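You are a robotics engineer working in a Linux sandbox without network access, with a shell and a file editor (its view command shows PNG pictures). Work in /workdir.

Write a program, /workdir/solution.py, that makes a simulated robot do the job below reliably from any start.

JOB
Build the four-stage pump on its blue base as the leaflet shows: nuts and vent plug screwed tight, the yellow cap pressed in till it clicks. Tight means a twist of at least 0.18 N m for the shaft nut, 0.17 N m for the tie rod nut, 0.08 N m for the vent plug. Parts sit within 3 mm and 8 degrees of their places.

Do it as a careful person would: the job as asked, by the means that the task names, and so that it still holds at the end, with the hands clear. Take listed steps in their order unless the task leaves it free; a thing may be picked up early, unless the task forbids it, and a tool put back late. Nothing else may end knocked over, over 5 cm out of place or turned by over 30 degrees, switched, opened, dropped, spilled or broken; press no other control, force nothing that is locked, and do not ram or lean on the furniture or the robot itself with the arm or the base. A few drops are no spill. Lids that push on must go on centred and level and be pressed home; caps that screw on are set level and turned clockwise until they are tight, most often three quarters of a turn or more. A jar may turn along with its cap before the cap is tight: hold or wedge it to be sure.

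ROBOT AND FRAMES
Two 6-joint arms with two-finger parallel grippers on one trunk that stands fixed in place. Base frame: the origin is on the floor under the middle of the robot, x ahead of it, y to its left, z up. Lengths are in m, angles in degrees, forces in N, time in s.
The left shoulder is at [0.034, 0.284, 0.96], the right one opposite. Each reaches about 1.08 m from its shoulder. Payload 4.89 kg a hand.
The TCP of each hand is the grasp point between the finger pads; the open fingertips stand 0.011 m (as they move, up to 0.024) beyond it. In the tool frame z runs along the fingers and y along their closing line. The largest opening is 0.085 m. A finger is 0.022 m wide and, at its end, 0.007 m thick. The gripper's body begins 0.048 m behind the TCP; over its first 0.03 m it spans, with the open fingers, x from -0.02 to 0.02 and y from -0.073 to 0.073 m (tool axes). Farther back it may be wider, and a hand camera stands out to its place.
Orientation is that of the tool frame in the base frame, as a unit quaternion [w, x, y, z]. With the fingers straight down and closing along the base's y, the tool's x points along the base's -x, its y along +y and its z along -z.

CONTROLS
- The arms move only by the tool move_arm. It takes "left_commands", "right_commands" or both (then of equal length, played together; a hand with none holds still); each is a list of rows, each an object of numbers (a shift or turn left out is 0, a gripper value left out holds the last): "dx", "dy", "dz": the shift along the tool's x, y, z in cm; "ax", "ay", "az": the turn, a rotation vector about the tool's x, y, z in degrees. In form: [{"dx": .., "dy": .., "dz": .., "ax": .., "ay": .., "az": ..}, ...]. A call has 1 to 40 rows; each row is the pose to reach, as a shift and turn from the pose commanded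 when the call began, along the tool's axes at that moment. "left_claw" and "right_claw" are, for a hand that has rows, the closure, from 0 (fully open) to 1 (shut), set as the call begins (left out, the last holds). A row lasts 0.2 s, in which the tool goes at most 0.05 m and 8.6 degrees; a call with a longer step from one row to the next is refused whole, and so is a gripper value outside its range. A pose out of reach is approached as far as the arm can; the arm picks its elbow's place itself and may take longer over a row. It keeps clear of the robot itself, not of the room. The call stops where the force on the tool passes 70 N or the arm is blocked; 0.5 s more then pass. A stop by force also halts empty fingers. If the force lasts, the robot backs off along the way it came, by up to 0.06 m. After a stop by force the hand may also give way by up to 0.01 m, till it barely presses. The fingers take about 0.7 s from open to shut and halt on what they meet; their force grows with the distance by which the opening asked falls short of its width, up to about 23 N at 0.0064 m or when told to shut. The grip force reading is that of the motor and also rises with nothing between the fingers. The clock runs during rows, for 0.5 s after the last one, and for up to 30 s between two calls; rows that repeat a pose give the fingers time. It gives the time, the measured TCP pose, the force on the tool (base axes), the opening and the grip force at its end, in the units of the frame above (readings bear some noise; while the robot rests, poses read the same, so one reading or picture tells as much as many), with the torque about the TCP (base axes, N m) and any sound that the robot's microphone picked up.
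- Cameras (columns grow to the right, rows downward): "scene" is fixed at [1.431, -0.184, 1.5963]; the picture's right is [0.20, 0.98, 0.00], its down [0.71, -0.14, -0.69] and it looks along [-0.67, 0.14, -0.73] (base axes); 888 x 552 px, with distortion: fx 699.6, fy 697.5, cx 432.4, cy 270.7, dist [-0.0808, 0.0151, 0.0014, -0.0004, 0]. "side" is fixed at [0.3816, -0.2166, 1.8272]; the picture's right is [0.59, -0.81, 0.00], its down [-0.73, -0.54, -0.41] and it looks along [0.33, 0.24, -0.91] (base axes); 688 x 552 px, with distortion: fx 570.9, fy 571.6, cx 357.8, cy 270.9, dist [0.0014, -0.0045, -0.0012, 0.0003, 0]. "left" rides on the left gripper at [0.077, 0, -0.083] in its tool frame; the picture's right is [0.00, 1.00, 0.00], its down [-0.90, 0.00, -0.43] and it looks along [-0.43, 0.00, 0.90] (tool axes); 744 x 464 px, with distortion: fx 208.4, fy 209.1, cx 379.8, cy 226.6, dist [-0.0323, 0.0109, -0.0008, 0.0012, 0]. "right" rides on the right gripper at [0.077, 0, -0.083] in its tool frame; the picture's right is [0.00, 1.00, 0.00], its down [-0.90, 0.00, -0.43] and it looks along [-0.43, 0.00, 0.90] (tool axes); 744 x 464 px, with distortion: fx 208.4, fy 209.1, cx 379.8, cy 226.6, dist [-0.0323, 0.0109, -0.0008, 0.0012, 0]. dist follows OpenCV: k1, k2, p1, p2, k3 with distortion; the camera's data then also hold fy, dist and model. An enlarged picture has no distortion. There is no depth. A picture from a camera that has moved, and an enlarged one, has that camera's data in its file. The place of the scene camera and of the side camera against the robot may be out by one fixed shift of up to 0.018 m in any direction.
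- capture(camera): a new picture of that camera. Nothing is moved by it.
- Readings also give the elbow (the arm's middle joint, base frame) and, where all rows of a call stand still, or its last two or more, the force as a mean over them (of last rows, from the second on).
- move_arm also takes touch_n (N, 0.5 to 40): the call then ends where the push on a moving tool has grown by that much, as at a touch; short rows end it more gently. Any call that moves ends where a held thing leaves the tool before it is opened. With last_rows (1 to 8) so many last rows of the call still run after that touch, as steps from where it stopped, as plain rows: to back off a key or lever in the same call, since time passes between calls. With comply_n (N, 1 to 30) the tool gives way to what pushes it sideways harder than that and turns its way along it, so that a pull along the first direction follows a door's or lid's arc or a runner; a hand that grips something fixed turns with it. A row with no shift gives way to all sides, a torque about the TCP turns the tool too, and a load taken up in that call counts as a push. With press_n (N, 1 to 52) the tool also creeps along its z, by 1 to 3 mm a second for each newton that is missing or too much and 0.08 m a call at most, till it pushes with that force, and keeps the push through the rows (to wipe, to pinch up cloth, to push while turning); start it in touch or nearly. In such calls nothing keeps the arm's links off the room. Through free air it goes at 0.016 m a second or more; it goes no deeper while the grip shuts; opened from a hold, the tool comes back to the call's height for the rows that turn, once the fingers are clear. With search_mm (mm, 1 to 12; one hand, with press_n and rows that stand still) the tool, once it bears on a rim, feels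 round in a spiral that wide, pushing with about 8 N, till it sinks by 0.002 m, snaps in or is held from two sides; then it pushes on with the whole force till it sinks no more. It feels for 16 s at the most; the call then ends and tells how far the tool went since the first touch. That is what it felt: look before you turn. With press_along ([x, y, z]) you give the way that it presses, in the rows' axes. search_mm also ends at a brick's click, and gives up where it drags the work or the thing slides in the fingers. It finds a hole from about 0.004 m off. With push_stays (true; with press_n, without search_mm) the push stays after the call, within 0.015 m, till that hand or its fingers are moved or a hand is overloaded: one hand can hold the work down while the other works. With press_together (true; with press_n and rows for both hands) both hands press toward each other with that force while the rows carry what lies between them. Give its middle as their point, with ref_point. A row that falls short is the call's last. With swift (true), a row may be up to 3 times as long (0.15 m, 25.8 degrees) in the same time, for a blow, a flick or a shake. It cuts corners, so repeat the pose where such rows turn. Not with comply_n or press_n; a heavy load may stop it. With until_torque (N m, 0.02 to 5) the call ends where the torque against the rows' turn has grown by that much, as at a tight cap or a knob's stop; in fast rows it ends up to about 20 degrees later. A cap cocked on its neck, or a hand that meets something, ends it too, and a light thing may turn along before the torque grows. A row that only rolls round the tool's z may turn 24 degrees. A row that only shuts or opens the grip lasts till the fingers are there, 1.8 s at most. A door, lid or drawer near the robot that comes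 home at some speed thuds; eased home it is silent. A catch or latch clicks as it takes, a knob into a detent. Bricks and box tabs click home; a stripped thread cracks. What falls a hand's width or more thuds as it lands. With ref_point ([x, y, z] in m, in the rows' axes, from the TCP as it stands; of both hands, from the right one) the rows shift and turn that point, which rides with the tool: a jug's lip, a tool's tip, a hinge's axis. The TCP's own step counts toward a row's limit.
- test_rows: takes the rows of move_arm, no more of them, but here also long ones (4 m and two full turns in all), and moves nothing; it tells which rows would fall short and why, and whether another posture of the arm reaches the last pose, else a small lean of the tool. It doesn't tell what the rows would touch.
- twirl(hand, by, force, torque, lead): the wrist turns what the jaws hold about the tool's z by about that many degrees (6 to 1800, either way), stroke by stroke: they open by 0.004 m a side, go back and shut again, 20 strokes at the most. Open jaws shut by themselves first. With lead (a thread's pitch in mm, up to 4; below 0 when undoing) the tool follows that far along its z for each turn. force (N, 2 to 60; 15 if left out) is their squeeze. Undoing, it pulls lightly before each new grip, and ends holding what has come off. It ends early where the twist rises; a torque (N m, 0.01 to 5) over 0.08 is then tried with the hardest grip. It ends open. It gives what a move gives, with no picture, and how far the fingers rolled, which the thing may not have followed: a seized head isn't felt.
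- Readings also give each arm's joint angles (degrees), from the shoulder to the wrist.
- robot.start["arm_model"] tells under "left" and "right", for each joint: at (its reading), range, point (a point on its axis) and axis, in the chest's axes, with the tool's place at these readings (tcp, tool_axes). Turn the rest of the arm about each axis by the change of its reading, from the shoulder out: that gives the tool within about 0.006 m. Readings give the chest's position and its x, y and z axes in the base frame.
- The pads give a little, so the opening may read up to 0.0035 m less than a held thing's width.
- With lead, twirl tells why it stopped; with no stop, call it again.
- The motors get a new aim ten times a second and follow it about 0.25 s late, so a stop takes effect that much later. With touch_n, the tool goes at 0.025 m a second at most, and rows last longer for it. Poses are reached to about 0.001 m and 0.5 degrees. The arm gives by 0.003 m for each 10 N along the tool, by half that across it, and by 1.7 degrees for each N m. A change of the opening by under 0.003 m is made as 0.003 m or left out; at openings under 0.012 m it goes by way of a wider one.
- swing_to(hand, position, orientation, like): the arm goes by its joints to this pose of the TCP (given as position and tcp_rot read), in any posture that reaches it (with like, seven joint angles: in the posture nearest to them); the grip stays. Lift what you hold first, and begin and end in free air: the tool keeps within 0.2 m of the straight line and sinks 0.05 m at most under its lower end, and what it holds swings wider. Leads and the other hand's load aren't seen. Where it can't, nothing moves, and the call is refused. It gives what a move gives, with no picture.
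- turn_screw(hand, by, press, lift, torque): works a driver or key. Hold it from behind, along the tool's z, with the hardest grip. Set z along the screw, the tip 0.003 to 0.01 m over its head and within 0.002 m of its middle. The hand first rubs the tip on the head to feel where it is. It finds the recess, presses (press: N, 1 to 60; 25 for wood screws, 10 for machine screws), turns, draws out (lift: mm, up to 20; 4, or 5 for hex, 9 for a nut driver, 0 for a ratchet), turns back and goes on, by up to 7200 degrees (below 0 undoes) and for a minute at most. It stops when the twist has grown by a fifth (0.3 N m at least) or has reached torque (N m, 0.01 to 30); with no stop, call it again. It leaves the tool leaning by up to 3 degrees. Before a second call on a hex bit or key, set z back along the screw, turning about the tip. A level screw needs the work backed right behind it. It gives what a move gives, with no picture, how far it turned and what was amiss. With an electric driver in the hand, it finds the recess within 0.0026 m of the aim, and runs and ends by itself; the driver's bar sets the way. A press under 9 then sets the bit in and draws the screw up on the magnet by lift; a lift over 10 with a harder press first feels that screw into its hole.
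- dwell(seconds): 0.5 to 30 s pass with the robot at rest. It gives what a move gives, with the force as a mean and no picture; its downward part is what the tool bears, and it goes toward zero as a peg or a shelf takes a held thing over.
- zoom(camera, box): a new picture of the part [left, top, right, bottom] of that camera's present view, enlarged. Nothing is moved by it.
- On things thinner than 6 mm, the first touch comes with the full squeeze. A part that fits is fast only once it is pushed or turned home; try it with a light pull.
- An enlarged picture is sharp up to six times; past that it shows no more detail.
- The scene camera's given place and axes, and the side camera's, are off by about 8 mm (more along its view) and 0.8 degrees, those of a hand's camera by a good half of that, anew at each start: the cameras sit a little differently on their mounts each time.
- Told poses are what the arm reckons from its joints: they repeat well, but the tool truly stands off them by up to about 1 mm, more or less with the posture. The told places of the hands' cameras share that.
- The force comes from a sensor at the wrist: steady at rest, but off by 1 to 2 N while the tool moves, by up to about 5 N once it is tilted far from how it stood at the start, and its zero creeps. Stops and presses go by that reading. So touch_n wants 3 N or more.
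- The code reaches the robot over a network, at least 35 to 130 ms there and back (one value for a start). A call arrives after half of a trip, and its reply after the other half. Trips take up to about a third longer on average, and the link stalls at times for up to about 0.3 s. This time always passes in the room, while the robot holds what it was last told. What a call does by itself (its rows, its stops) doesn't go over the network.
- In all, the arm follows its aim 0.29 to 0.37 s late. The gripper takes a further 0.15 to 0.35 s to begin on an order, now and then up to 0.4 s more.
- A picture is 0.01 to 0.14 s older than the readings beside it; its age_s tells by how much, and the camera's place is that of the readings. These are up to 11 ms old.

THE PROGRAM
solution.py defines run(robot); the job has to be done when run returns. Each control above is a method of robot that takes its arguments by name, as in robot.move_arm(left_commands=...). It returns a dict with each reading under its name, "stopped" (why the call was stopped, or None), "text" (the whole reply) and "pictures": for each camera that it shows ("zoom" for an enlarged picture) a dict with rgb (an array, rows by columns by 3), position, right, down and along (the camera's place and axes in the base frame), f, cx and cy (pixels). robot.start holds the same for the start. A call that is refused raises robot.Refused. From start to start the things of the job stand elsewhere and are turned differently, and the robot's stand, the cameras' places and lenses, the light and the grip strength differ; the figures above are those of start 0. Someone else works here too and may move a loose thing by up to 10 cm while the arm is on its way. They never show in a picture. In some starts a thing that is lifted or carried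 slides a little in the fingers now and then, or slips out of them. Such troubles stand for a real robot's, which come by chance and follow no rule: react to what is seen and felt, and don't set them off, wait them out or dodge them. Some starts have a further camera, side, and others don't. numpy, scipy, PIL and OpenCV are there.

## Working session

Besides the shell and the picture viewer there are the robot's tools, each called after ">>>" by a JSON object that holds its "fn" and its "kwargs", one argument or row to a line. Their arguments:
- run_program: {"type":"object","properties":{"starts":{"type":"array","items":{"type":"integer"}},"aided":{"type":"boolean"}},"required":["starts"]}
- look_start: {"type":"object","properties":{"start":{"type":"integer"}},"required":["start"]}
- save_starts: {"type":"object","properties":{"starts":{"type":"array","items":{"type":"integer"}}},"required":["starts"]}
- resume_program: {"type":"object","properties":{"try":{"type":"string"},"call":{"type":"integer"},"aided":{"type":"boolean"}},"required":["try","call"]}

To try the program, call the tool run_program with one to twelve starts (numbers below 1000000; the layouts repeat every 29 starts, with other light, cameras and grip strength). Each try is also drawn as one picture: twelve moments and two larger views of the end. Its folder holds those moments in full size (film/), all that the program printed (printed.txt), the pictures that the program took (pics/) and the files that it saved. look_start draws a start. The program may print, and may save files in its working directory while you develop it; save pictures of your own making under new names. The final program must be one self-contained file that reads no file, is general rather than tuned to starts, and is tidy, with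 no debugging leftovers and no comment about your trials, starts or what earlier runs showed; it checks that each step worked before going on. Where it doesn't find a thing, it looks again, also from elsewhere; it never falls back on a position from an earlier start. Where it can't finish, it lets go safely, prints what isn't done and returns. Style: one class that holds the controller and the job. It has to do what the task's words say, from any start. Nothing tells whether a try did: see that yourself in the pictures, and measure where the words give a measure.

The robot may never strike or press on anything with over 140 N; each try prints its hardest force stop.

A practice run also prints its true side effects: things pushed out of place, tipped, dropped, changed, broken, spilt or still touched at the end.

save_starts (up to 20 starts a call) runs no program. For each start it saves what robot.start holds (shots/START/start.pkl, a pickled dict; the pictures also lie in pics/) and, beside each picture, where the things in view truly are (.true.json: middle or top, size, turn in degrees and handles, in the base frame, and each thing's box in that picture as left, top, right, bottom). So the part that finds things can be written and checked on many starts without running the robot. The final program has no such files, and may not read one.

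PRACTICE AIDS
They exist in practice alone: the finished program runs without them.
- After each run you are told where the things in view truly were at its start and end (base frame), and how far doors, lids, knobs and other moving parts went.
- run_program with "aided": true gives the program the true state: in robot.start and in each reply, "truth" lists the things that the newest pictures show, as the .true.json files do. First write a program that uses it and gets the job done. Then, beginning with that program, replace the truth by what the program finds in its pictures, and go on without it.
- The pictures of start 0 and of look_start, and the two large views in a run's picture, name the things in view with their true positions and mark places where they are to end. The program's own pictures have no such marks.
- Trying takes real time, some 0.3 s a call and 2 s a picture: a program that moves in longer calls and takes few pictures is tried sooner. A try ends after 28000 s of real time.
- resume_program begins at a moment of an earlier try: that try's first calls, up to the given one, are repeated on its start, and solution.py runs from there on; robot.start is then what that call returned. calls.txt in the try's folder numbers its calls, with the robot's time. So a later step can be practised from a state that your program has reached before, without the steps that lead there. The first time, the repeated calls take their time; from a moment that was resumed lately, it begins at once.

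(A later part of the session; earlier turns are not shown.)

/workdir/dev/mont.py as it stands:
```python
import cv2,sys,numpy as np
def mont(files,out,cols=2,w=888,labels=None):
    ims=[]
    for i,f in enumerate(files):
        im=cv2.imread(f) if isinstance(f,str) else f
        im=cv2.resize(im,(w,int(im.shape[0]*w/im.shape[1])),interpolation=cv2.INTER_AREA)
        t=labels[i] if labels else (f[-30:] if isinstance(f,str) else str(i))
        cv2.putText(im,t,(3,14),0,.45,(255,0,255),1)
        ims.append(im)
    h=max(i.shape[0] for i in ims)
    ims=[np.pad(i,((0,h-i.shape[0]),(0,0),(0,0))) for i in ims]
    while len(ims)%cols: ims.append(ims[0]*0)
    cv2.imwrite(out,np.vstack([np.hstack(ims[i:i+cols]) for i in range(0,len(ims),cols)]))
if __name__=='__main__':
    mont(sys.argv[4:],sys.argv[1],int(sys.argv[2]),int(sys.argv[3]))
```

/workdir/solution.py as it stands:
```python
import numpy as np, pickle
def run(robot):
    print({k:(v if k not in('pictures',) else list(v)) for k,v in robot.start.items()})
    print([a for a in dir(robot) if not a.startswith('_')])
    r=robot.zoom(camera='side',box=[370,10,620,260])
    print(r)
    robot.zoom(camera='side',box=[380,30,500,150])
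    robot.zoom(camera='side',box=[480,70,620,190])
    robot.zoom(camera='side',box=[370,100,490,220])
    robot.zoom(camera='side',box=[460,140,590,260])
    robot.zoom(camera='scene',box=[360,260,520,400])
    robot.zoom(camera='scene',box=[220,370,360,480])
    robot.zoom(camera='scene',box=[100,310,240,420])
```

View /tmp/a.png

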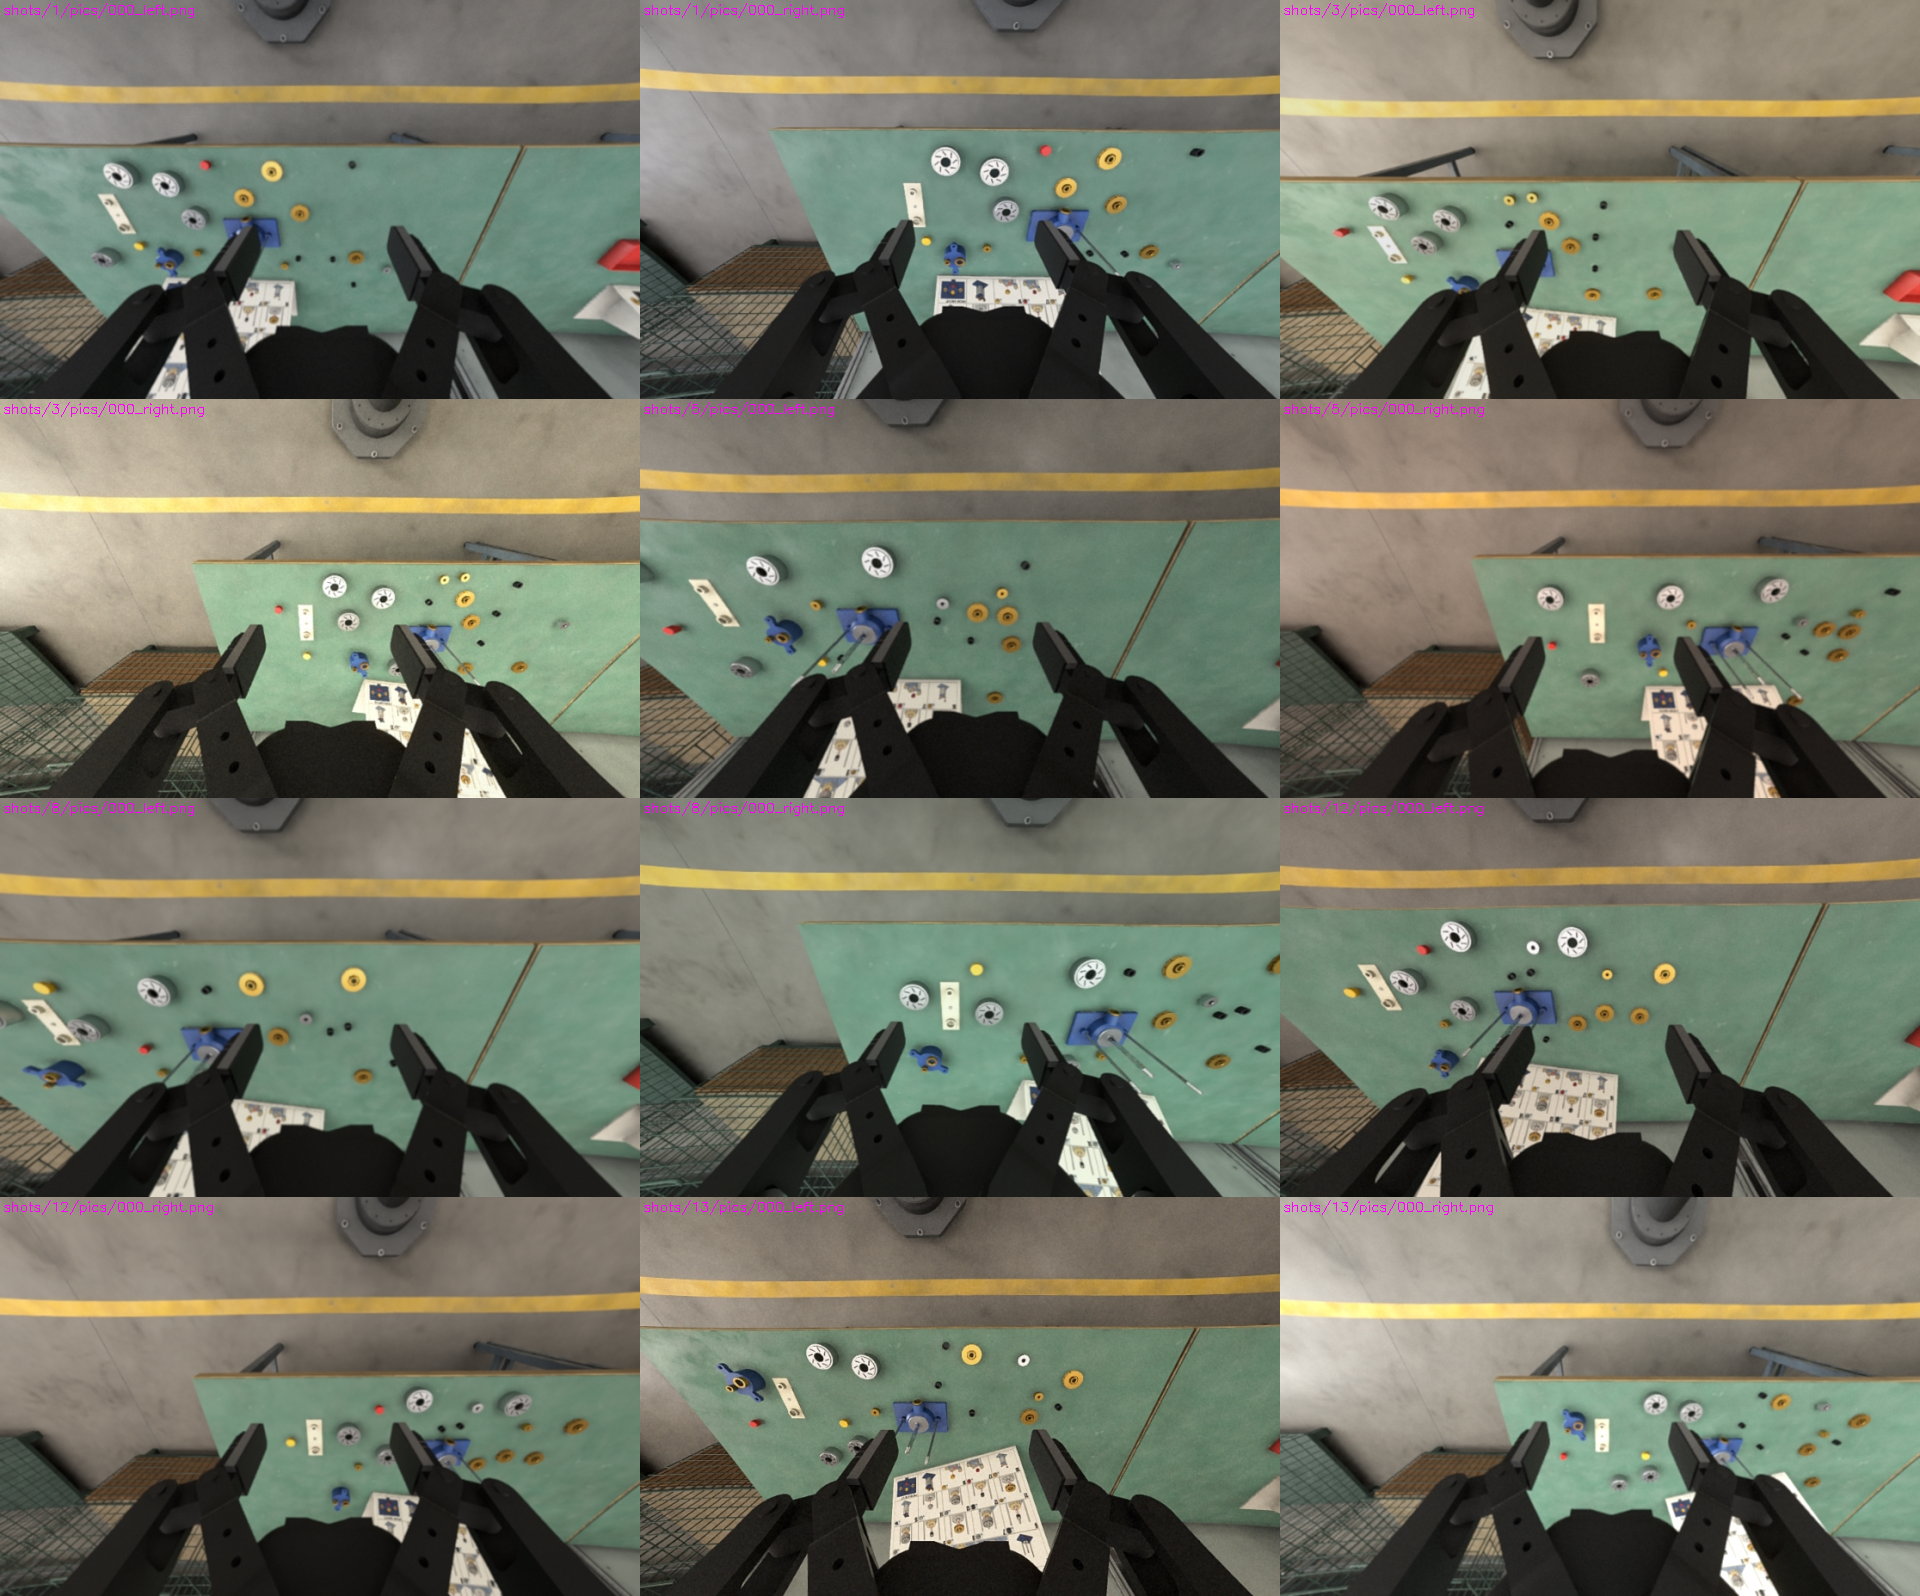

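```bash
cd /workdir; cat > dev/lib0.py <<'E'
import numpy as np, pickle, time, cv2
from scipy.spatial.transform import Rotation as Rot
DOWN=np.diag([-1.,1,-1])
def Rz(a): return Rot.from_euler('z',a,degrees=True).as_matrix()
def Ry(a): return Rot.from_euler('y',a,degrees=True).as_matrix()
def ori(yaw,lean=0): return Rz(yaw)@Ry(-lean)@DOWN
class B:
    def __init__(s,robot):
        s.r=robot; s.st=dict(robot.start); s.shots=[]
    def call(s,name,show=False,**k):
        t=time.time(); o=getattr(s.r,name)(**k); s.st.update(o)
        extra=[l for l in o['text'].split('\n') if not l.startswith(('left_','right_','chest','t:'))]
        print('#',name,round(time.time()-t,2),'t',s.st.get('t'),o['stopped'],extra,list(o.get('pictures',{})))
        if show: print(o['text'])
        return o
    def pose(s,h):
        q=s.st[h+'_tcp_rot']; return np.array(s.st[h+'_position']),Rot.from_quat(q[1:]+q[:1]).as_matrix()
    def go(s,h,p,R=None,claw=None,step=.04,hold=0,**k):
        p0,R0=s.pose(h); R=R0 if R is None else R
        d=R0.T@(np.array(p)-p0); w=Rot.from_matrix(R0.T@R).as_rotvec(degrees=True)
        n=int(max(1,np.ceil(np.linalg.norm(d)/step),np.ceil(np.linalg.norm(w)/8)))
        rows=[dict(zip(('dx','dy','dz','ax','ay','az'),map(float,np.r_[d*100,w]*min(1,(i+1)/n)))) for i in range(n+hold)]
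        k[h+'_commands']=rows
        if claw is not None:k[h+'_claw']=claw
        o=s.call('move_arm',**k); p1,R1=s.pose(h)
        print('   ',h,np.round(p1,4),'err',np.round((p1-p)*1e3,1),np.round(Rot.from_matrix(R.T@R1).as_rotvec(degrees=True),2),'F',o[h+'_force'],'T',o[h+'_wrist_torque'],'gap',o[h+'_finger_gap'],o[h+'_gripper_force'],o[h+'_joint angles'])
        return o
    def cam(s,h):
        p,R=s.pose(h); a=np.radians(25.5)
        Rc=np.array([[0,1,0],[-np.cos(a),0,-np.sin(a)],[-np.sin(a),0,np.cos(a)]]).T
        return p+R@[.077,0,-.083],R@Rc
    def zoom(s,c,P,mag,tag=''):
        if c in('left','right'): pos,R=s.cam(c); f,cx,cy,W,H=208.4,379.8,226.6,744,464
        else:
            p=s.r.start['pictures'][c]; pos=p['position'];R=np.array([p['right'],p['down'],p['along']]).T;f,cx,cy=p['f'],p['cx'],p['cy'];H,W=p['rgb'].shape[:2]
        q=R.T@(np.array(P)-pos); u,v=f*q[0]/q[2]+cx,f*q[1]/q[2]+cy
        w,hh=W/mag/2,H/mag/2; u=np.clip(u,w,W-w);v=np.clip(v,hh,H-hh)
        o=s.call('zoom',camera=c,box=[int(u-w),int(v-hh),int(u+w),int(v+hh)])
        pic=dict(o['pictures']['zoom']); pic['tag']=tag; pic['cam']=c; pic['st']={k:v for k,v in s.st.items() if k.startswith(('left_','right_'))}
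        s.shots.append(pic); return pic
    def save(s): pickle.dump(s.shots,open('shots.pkl','wb'))
E
cat dev/lib0.py > solution.py; cat >> solution.py <<'E'
def run(robot):
    b=B(robot); h='right'; C=np.array([.825,-.045,.74])
    o=b.go(h,[.65,-.15,1.0],ori(0),show=True)
    b.call('capture',camera='right',show=True)
    b.call('test_rows',right_commands=[dict(dx=-20),dict(dx=-40)],show=True)
    for yaw in (0,45,90,-45,-90):
        b.go(h,C+[-.0,0,.22],ori(yaw)); b.zoom(h,C+[0,0,.12],2,'top'); 
        if yaw in(0,90,45):
            b.zoom('scene',C+[0,0,.28],2.7)
        if yaw==90: b.go(h,C+[-.0,0,.22],ori(20))
    b.go(h,[.70,-.2,.98],ori(0))
    for yaw in (0,40,75):
        b.go(h,C+Rz(yaw)@[-.12,0,.19],ori(yaw,45)); b.zoom(h,C+[0,0,.10],1.8,'side'); b.zoom(h,C+[0,0,.15],4,'sidetop');b.zoom(h,C+[0,0,.03],4,'sidebot')
    for c in (0.2,.4,.6,.8,.9,1,.8,.6,.4,0): b.go(h,*b.pose(h),claw=c)
    b.save()
E
```

```text
(no output)
```

>>> {"fn": "run_program", "kwargs": {
  "starts": [0]
}}

```text
start 0: the program ran to its end; ended at 40 s after 40 calls; force stops 0; side effects: none; picture: runs/003_start0/film.png
truly, at the start (base frame, m): stage impeller middle [0.661, -0.101, 0.745], turned -108.0 degrees; stage sleeve middle [0.908, 0.159, 0.745], turned -70.0 degrees; stage chamber middle [0.798, -0.182, 0.752], turned 69.0 degrees; stage impeller middle [1.017, 0.356, 0.745], turned 145.0 degrees; stage sleeve middle [0.654, 0.332, 0.745], turned 100.0 degrees; stage chamber middle [0.787, -0.491, 0.752], turned 110.0 degrees; stage impeller middle [0.833, 0.173, 0.745], turned 55.0 degrees; stage sleeve middle [0.654, 0.002, 0.745], turned -180.0 degrees; stage chamber middle [0.936, 0.081, 0.752], turned 22.0 degrees; stage impeller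 middle [0.795, 0.344, 0.745], turned 91.0 degrees; stage sleeve middle [0.978, -0.003, 0.745], turned 28.0 degrees; stage chamber middle [0.73, -0.308, 0.752], turned 79.0 degrees; discharge head middle [0.89, -0.264, 0.76], turned -90.0 degrees; shaft nut middle [0.813, 0.08, 0.747], turned -132.0 degrees; tie rod nut middle [0.971, -0.147, 0.747], turned -135.0 degrees; tie rod nut middle [0.696, 0.062, 0.747], turned -53.0 degrees
truly, at the end (base frame, m): stage impeller middle [0.661, -0.101, 0.745], turned -108.0 degrees; stage sleeve middle [0.908, 0.159, 0.745], turned -70.0 degrees; stage chamber middle [0.798, -0.182, 0.752], turned 69.0 degrees; stage impeller middle [1.017, 0.356, 0.745], turned 145.0 degrees; stage sleeve middle [0.654, 0.332, 0.745], turned 100.0 degrees; stage chamber middle [0.787, -0.491, 0.752], turned 110.0 degrees; stage impeller middle [0.833, 0.173, 0.745], turned 55.0 degrees; stage sleeve middle [0.654, 0.002, 0.745], turned -180.0 degrees; stage chamber middle [0.936, 0.081, 0.752], turned 22.0 degrees; stage impeller middle [0.795, 0.344, 0.745], turned 91.0 degrees; stage sleeve middle [0.978, -0.003, 0.745], turned 28.0 degrees; stage chamber middle [0.73, -0.308, 0.752], turned 79.0 degrees; discharge head middle [0.89, -0.264, 0.76], turned -90.0 degrees; shaft nut middle [0.813, 0.08, 0.747], turned -132.0 degrees; tie rod nut middle [0.971, -0.147, 0.747], turned -135.0 degrees; tie rod nut middle [0.696, 0.062, 0.747], turned -53.0 degrees
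04  0.9302] err [ 0.  -0.1  0.1] [ 0.21 -0.01  0.09] F [0.5, 0.8, -0.2] T [-0.06, 0.09, 0.06] gap 0.068 0.0 [-3.2, 37.4, 0.0, 85.8, 134.4, 46.5, -73.7]
# move_arm 0.64 t 28.6 None ["right joints allow a turn about the tool's z of: [250.0, -100.0]"] []
    right [ 0.7943 -0.1604  0.9302] err [0. 0. 0.] [0. 0. 0.] F [0.6, 0.7, -0.1] T [-0.05, 0.09, 0.09] gap 0.0512 0.0 [-3.2, 37.4, 0.0, 85.8, 134.4, 46.5, -73.7]
# move_arm 0.65 t 29.9 None ["right joints allow a turn about the tool's z of: [250.0, -100.0]"] []
    right [ 0.7943 -0.1604  0.9302] err [0. 0. 0.] [0. 0. 0.] F [0.6, 0.7, -0.2] T [-0.04, 0.09, 0.08] gap 0.034 0.0 [-3.2, 37.4, 0.0, 85.8, 134.4, 46.5, -73.7]
# move_arm 0.65 t 31.2 None ["right joints allow a turn about the tool's z of: [250.0, -100.0]"] []
    right [ 0.7943 -0.1604  0.9302] err [0. 0. 0.] [0. 0. 0.] F [0.7, 0.8, 0.0] T [-0.07, 0.1, 0.09] gap 0.0172 0.1 [-3.2, 37.4, 0.0, 85.8, 134.4, 46.5, -73.7]
# move_arm 0.97 t 32.5 None ["right joints allow a turn about the tool's z of: [250.0, -100.0]"] []
    right [ 0.7943 -0.1604  0.9302] err [0. 0. 0.] [0. 0. 0.] F [0.6, 0.9, -0.1] T [-0.07, 0.08, 0.08] gap 0.0084 0.0 [-3.2, 37.4, 0.0, 85.8, 134.4, 46.5, -73.7]
# move_arm 0.73 t 33.7 None ["right joints allow a turn about the tool's z of: [250.0, -100.0]"] []
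    right [ 0.7943 -0.1604  0.9302] err [0. 0. 0.] [0. 0. 0.] F [0.6, 0.8, -0.1] T [-0.06, 0.09, 0.07] gap 0.0 16.9 [-3.2, 37.4, 0.0, 85.8, 134.4, 46.5, -73.7]
# move_arm 0.8 t 35.2 None ["right joints allow a turn about the tool's z of: [250.0, -100.0]"] []
    right [ 0.7943 -0.1604  0.9302] err [0. 0. 0.] [0. 0. 0.] F [0.4, 1.0, -0.1] T [-0.08, 0.07, 0.06] gap 0.0168 0.1 [-3.2, 37.4, 0.0, 85.8, 134.4, 46.5, -73.7]
# move_arm 0.76 t 36.7 None ["right joints allow a turn about the tool's z of: [250.0, -100.0]"] []
    right [ 0.7943 -0.1604  0.9302] err [0. 0. 0.] [0. 0. 0.] F [0.5, 0.6, 0.0] T [-0.06, 0.09, 0.08] gap 0.034 0.0 [-3.2, 37.4, 0.0, 85.8, 134.4, 46.5, -73.7]
# move_arm 0.95 t 38.0 None ["right joints allow a turn about the tool's z of: [250.0, -100.0]"] []
    right [ 0.7943 -0.1604  0.9302] err [0. 0. 0.] [0. 0. 0.] F [0.9, 0.9, -0.1] T [-0.07, 0.13, 0.1] gap 0.0508 0.0 [-3.2, 37.4, 0.0, 85.8, 134.4, 46.5, -73.7]
# move_arm 0.8 t 39.7 None ["right joints allow a turn about the tool's z of: [250.0, -100.0]"] []
    right [ 0.7943 -0.1604  0.9302] err [0. 0. 0.] [0. 0. 0.] F [0.5, 0.6, -0.1] T [-0.04, 0.08, 0.08] gap 0.0853 0.0 [-3.2, 37.4, 0.0, 85.8, 134.4, 46.5, -73.7]
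```

```bash
cd /workdir; d=$(ls -d runs/* | tail -1); cat $d/printed.txt; ls $d $d/pics | grep -v json | tr '\n' ' '
```

```text
# move_arm 1.2 t 2.4 None ["right joints allow a turn about the tool's z of: [160.0, -180.0]"] []
t: 2.4
left_position: [0.622, 0.1761, 1.064]
left_tcp_rot: [0.0, -0.001, 1.0, -0.001]
left_force: [0.0, 0.3, -0.1]
left_wrist_torque: [-0.04, 0.01, -0.02]
left_finger_gap: 0.0853
left_gripper_force: 0.1
left_joint angles: [10.8, 15.1, 0.0, 84.3, 99.4, 89.9, 10.9]
left_elbow: [0.168, 0.392, 1.3698]
right_position: [0.6498, -0.1508, 1.0007]
right_tcp_rot: [0.001, 0.0, 1.0, 0.0]
right_force: [-0.2, 0.1, -0.1]
right_wrist_torque: [-0.03, -0.02, 0.01]
right_finger_gap: 0.0853
right_gripper_force: 0.0
right_joint angles: [12.6, 21.9, 0.0, 84.7, 106.6, 90.0, 12.6]
right_elbow: [0.2129, -0.3791, 1.3541]
right joints allow a turn about the tool's z of: [160.0, -180.0]
chest position: [-0.0002, 0.0001, 0.9603]
chest axes: [[1.0, 0.0, 0.0], [0.0, 1.0, 0.0], [0.0, 0.0, 1.0]]
    right [ 0.6498 -0.1508  1.0007] err [-0.2 -0.8  0.7] [ 0.   -0.11  0.  ] F [-0.2, 0.1, -0.1] T [-0.03, -0.02, 0.01] gap 0.0853 0.0 [12.6, 21.9, 0.0, 84.7, 106.6, 90.0, 12.6]
# capture 0.68 t 2.4 None ['taken'] ['right']
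taken
# test_rows 0.12 t 2.4 None ['right hand would fall short: row 2 (row 2: joint 3 at its end (1 is at the shoulder); short by 0.155 m and 0.0 degrees; no clear posture reaches the last pose from here)'] []
right hand would fall short: row 2 (row 2: joint 3 at its end (1 is at the shoulder); short by 0.155 m and 0.0 degrees; no clear posture reaches the last pose from here)
# move_arm 0.98 t 4.4 None ["right joints allow a turn about the tool's z of: [150.0, -190.0]"] []
    right [ 0.8246 -0.0446  0.9593] err [-0.4  0.4 -0.7] [0.11 0.   0.  ] F [0.1, -0.3, -1.5] T [0.04, 0.01, 0.03] gap 0.0853 0.1 [17.1, 55.3, 0.0, 34.8, 90.0, 90.0, 17.1]
# zoom 0.64 t 4.4 None ['1.95 times; it has an f, cx and cy of its own'] ['zoom']
# zoom 0.67 t 4.4 None ['2.66 times; it has an f, cx and cy of its own'] ['zoom']
# move_arm 1.34 t 7.4 None ["right joints allow a turn about the tool's z of: [200.0, -140.0]"] []
    right [ 0.8251 -0.045   0.9598] err [ 0.1  0.  -0.2] [ 0.04 -0.11  0.23] F [-0.2, -0.1, -0.4] T [0.02, -0.05, 0.01] gap 0.0853 0.0 [17.0, 55.3, 0.0, 34.8, 90.1, 90.0, -27.8]
# zoom 0.86 t 7.4 None ['1.95 times; it has an f, cx and cy of its own'] ['zoom']
# zoom 0.61 t 7.4 None ['2.66 times; it has an f, cx and cy of its own'] ['zoom']
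# move_arm 0.96 t 9.4 None ["right joints allow a turn about the tool's z of: [240.0, -100.0]"] []
    right [ 0.8255 -0.045   0.9594] err [ 0.5  0.  -0.6] [-0.32  0.   -0.4 ] F [-0.3, -0.1, -0.5] T [0.02, -0.06, 0.0] gap 0.0853 0.0 [17.0, 55.8, 0.0, 33.8, 89.2, 89.9, -73.3]
# zoom 0.6 t 9.4 None ['1.95 times; it has an f, cx and cy of its own'] ['zoom']
# zoom 0.61 t 9.4 None ['2.66 times; it has an f, cx and cy of its own'] ['zoom']
# move_arm 1.24 t 12.1 None ["right joints allow a turn about the tool's z of: [170.0, -170.0]"] []
    right [ 0.8249 -0.0451  0.9604] err [-0.1 -0.1  0.4] [-0.09 -0.13  0.08] F [0.0, 0.0, 0.0] T [0.0, 0.0, 0.01] gap 0.0853 0.1 [17.0, 55.1, 0.0, 35.0, 90.3, 89.9, -2.8]
# move_arm 1.27 t 14.6 None ["right joints allow a turn about the tool's z of: [110.0, -230.0]"] []
    right [ 0.8252 -0.0444  0.9601] err [0.2 0.6 0.1] [-0.04 -0.11  0.03] F [-0.1, -0.1, -0.6] T [0.0, -0.02, 0.03] gap 0.0853 0.1 [17.1, 55.2, 0.0, 34.8, 90.2, 90.0, 62.2]
# zoom 0.82 t 14.6 None ['1.95 times; it has an f, cx and cy of its own'] ['zoom']
# move_arm 0.97 t 16.6 None ["right joints allow a turn about the tool's z of: [60.0, -280.0]"] []
    right [ 0.8249 -0.0453  0.9603] err [-0.1 -0.3  0.3] [-0.08 -0.08  0.16] F [-0.3, 0.1, -0.5] T [-0.04, -0.03, 0.02] gap 0.0853 0.1 [17.1, 55.2, 0.0, 34.9, 90.2, 90.1, 107.1]
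# zoom 0.58 t 16.6 None ['1.95 times; it has an f, cx and cy of its own'] ['zoom']
# move_arm 1.65 t 19.8 None ["right joints allow a turn about the tool's z of: [160.0, -180.0]"] []
    right [ 0.7004 -0.2005  0.9805] err [ 0.4 -0.5  0.5] [0.11 0.11 0.  ] F [0.2, -0.1, -0.3] T [-0.01, 0.02, 0.01] gap 0.0853 0.1 [7.5, 26.6, 0.0, 80.9, 107.3, 90.1, 7.6]
# move_arm 1.27 t 21.6 None ["right joints allow a turn about the tool's z of: [150.0, -190.0]"] []
    right [ 0.7046 -0.0448  0.9298] err [-0.4  0.2 -0.2] [0.04 0.48 0.11] F [-0.4, -1.3, -1.5] T [0.14, -0.09, 0.22] gap 0.0853 0.0 [25.5, 34.0, 0.0, 100.9, 176.5, 107.5, 18.9]
# zoom 0.73 t 21.6 None ['1.75 times; it has an f, cx and cy of its own'] ['zoom']
# zoom 0.5 t 21.6 None ['3.95 times; it has an f, cx and cy of its own'] ['zoom']
# zoom 0.53 t 21.6 None ['3.94 times; it has an f, cx and cy of its own'] ['zoom']
# move_arm 1.13 t 23.8 None ["right joints allow a turn about the tool's z of: [200.0, -150.0]"] []
    right [ 0.7329 -0.122   0.93  ] err [-0.2  0.1  0. ] [-0.   -0.69 -0.25] F [0.2, -1.0, -0.1] T [0.11, 0.08, 0.18] gap 0.0853 0.0 [5.5, 30.6, 0.0, 107.3, 178.1, 66.0, -25.9]
# zoom 0.79 t 23.8 None ['1.75 times; it has an f, cx and cy of its own'] ['zoom']
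# zoom 0.55 t 23.8 None ['3.95 times; it has an f, cx and cy of its own'] ['zoom']
# zoom 0.62 t 23.8 None ['3.94 times; it has an f, cx and cy of its own'] ['zoom']
# move_arm 0.89 t 25.7 None ["right joints allow a turn about the tool's z of: [250.0, -100.0]"] []
    right [ 0.7943 -0.1603  0.9301] err [0.4 0.6 0.1] [-0.29  0.34 -0.03] F [0.5, 0.5, -0.3] T [-0.01, 0.08, 0.07] gap 0.0853 0.1 [-3.3, 37.5, 0.0, 85.7, 134.3, 46.4, -73.9]
# zoom 1.03 t 25.7 None ['1.76 times; it has an f, cx and cy of its own'] ['zoom']
# zoom 0.89 t 25.7 None ['3.95 times; it has an f, cx and cy of its own'] ['zoom']
# zoom 0.46 t 25.7 None ['3.94 times; it has an f, cx and cy of its own'] ['zoom']
# move_arm 0.73 t 27.3 None ["right joints allow a turn about the tool's z of: [250.0, -100.0]"] []
    right [ 0.7943 -0.1604  0.9302] err [ 0.  -0.1  0.1] [ 0.21 -0.01  0.09] F [0.5, 0.8, -0.2] T [-0.06, 0.09, 0.06] gap 0.068 0.0 [-3.2, 37.4, 0.0, 85.8, 134.4, 46.5, -73.7]
# move_arm 0.64 t 28.6 None ["right joints allow a turn about the tool's z of: [250.0, -100.0]"] []
    right [ 0.7943 -0.1604  0.9302] err [0. 0. 0.] [0. 0. 0.] F [0.6, 0.7, -0.1] T [-0.05, 0.09, 0.09] gap 0.0512 0.0 [-3.2, 37.4, 0.0, 85.8, 134.4, 46.5, -73.7]
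# move_arm 0.65 t 29.9 None ["right joints allow a turn about the tool's z of: [250.0, -100.0]"] []
    right [ 0.7943 -0.1604  0.9302] err [0. 0. 0.] [0. 0. 0.] F [0.6, 0.7, -0.2] T [-0.04, 0.09, 0.08] gap 0.034 0.0 [-3.2, 37.4, 0.0, 85.8, 134.4, 46.5, -73.7]
# move_arm 0.65 t 31.2 None ["right joints allow a turn about the tool's z of: [250.0, -100.0]"] []
    right [ 0.7943 -0.1604  0.9302] err [0. 0. 0.] [0. 0. 0.] F [0.7, 0.8, 0.0] T [-0.07, 0.1, 0.09] gap 0.0172 0.1 [-3.2, 37.4, 0.0, 85.8, 134.4, 46.5, -73.7]
# move_arm 0.97 t 32.5 None ["right joints allow a turn about the tool's z of: [250.0, -100.0]"] []
    right [ 0.7943 -0.1604  0.9302] err [0. 0. 0.] [0. 0. 0.] F [0.6, 0.9, -0.1] T [-0.07, 0.08, 0.08] gap 0.0084 0.0 [-3.2, 37.4, 0.0, 85.8, 134.4, 46.5, -73.7]
# move_arm 0.73 t 33.7 None ["right joints allow a turn about the tool's z of: [250.0, -100.0]"] []
    right [ 0.7943 -0.1604  0.9302] err [0. 0. 0.] [0. 0. 0.] F [0.6, 0.8, -0.1] T [-0.06, 0.09, 0.07] gap 0.0 16.9 [-3.2, 37.4, 0.0, 85.8, 134.4, 46.5, -73.7]
# move_arm 0.8 t 35.2 None ["right joints allow a turn about the tool's z of: [250.0, -100.0]"] []
    right [ 0.7943 -0.1604  0.9302] err [0. 0. 0.] [0. 0. 0.] F [0.4, 1.0, -0.1] T [-0.08, 0.07, 0.06] gap 0.0168 0.1 [-3.2, 37.4, 0.0, 85.8, 134.4, 46.5, -73.7]
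# move_arm 0.76 t 36.7 None ["right joints allow a turn about the tool's z of: [250.0, -100.0]"] []
    right [ 0.7943 -0.1604  0.9302] err [0. 0. 0.] [0. 0. 0.] F [0.5, 0.6, 0.0] T [-0.06, 0.09, 0.08] gap 0.034 0.0 [-3.2, 37.4, 0.0, 85.8, 134.4, 46.5, -73.7]
# move_arm 0.95 t 38.0 None ["right joints allow a turn about the tool's z of: [250.0, -100.0]"] []
    right [ 0.7943 -0.1604  0.9302] err [0. 0. 0.] [0. 0. 0.] F [0.9, 0.9, -0.1] T [-0.07, 0.13, 0.1] gap 0.0508 0.0 [-3.2, 37.4, 0.0, 85.8, 134.4, 46.5, -73.7]
# move_arm 0.8 t 39.7 None ["right joints allow a turn about the tool's z of: [250.0, -100.0]"] []
    right [ 0.7943 -0.1604  0.9302] err [0. 0. 0.] [0. 0. 0.] F [0.5, 0.6, -0.1] T [-0.04, 0.08, 0.08] gap 0.0853 0.0 [-3.2, 37.4, 0.0, 85.8, 134.4, 46.5, -73.7]
runs/003_start0: calls.txt film film.png pics printed.txt shots.pkl solution.py  runs/003_start0/pics: 000_left.png 000_right.png 000_scene.png 000_side.png 002_right.png 005_zoom.png 006_zoom.png 009_zoom.png 010_zoom.png 012_zoom.png 013_zoom.png 017_zoom.png 019_zoom.png 023_zoom.png 024_zoom.png 025_zoom.png 027_zoom.png 028_zoom.png 029_zoom.png 032_zoom.png 033_zoom.png 034_zoom.png 
```

```bash
cd /workdir; d=runs/003_start0/pics; python3 dev/mont.py /tmp/a.png 2 888 $d/{006,010,013,005}_zoom.png;  python3 dev/mont.py /tmp/b.png 2 744 $d/{023,024,025,027,028,029}_zoom.png
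```

```text
(no output)
```

View /tmp/a.png

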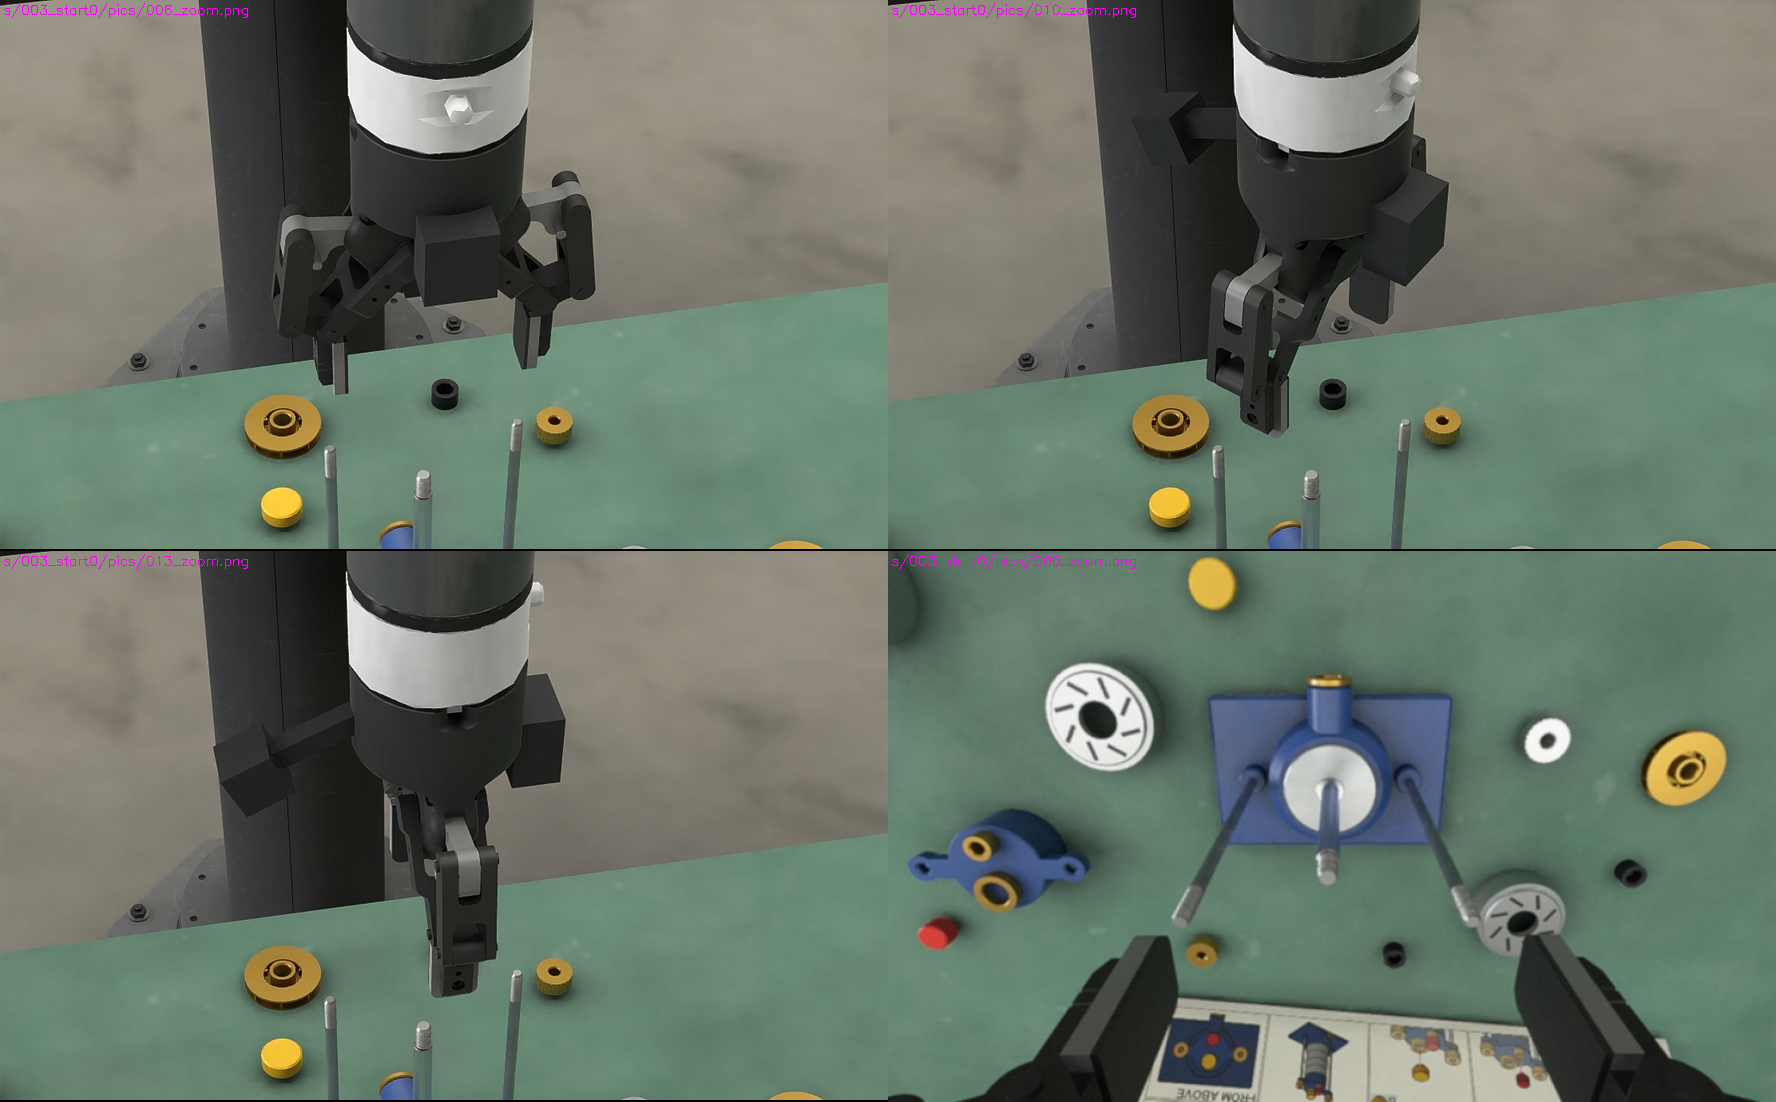

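View /tmp/b.png

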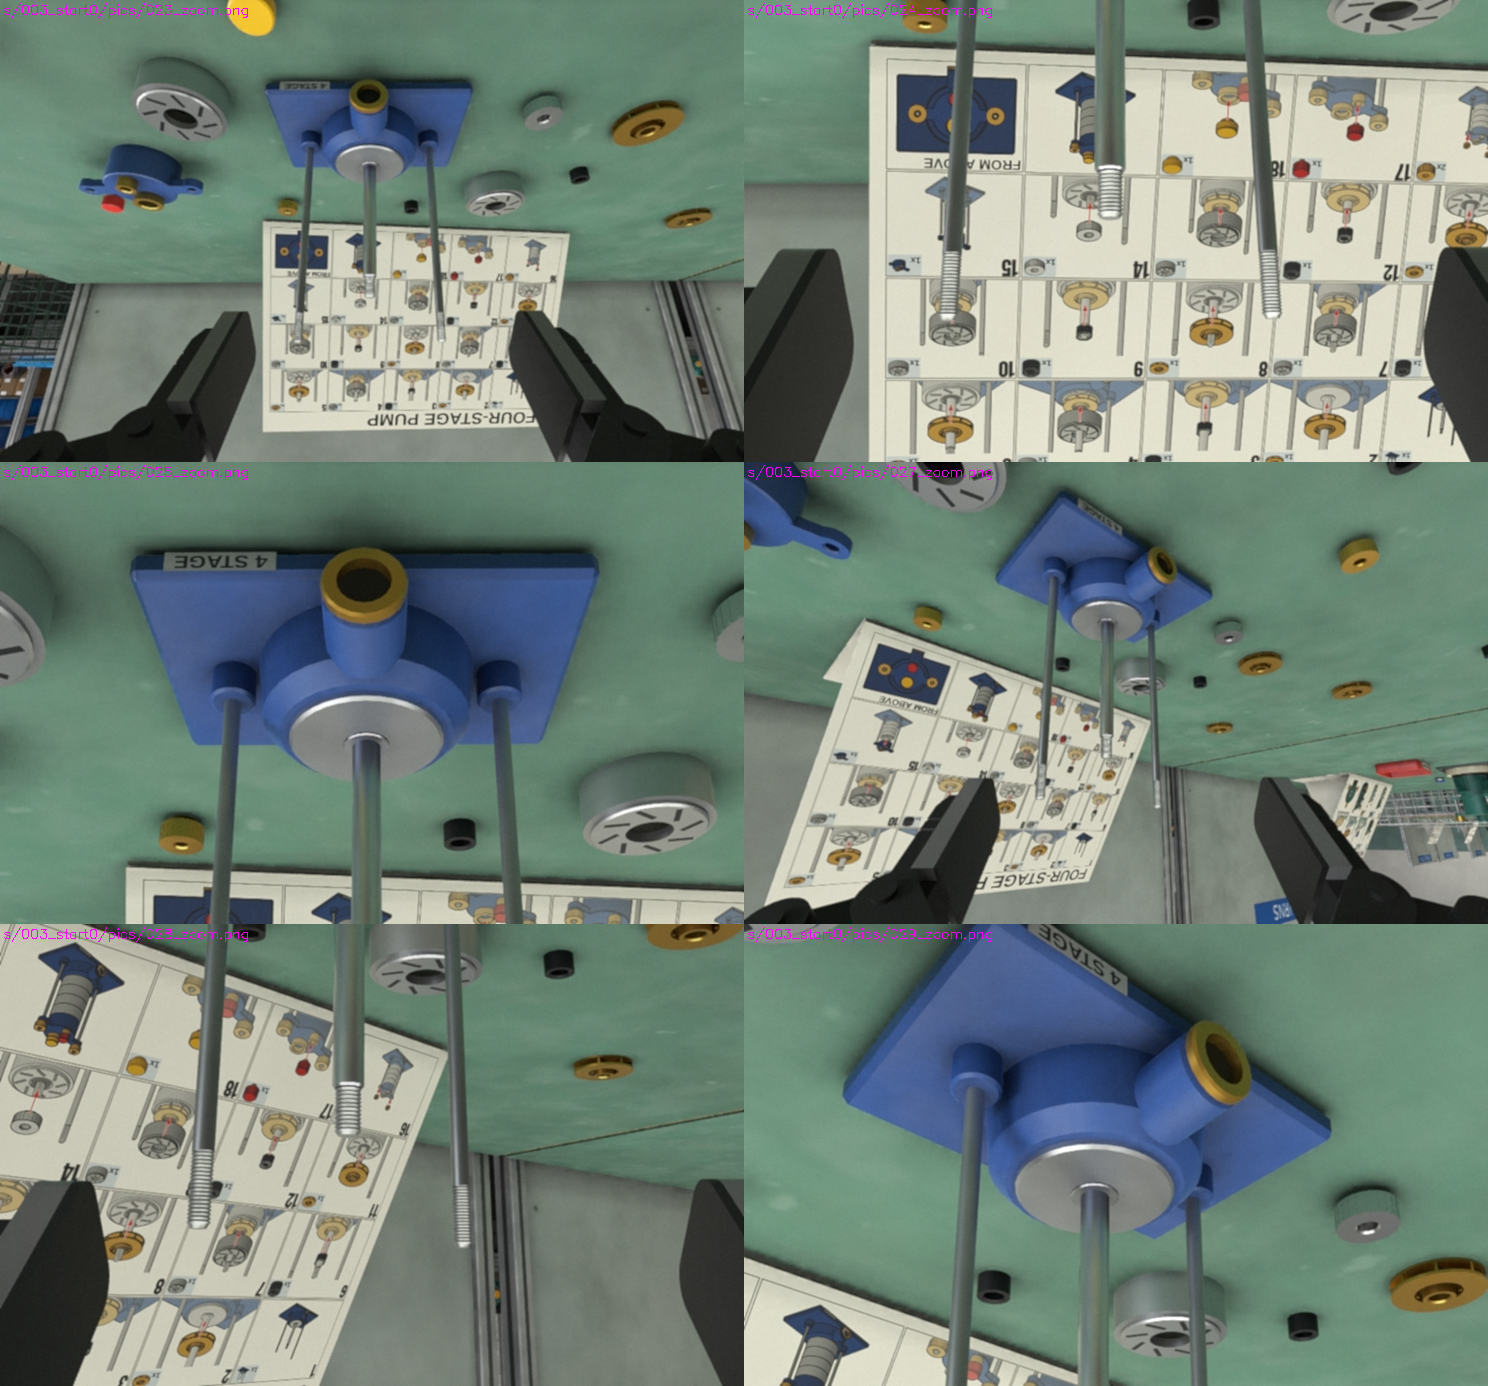

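```bash
cd /workdir; d=runs/003_start0/pics; python3 dev/mont.py /tmp/a.png 2 744 $d/{009,012,017,019,033,034}_zoom.png
```

```text
(no output)
```

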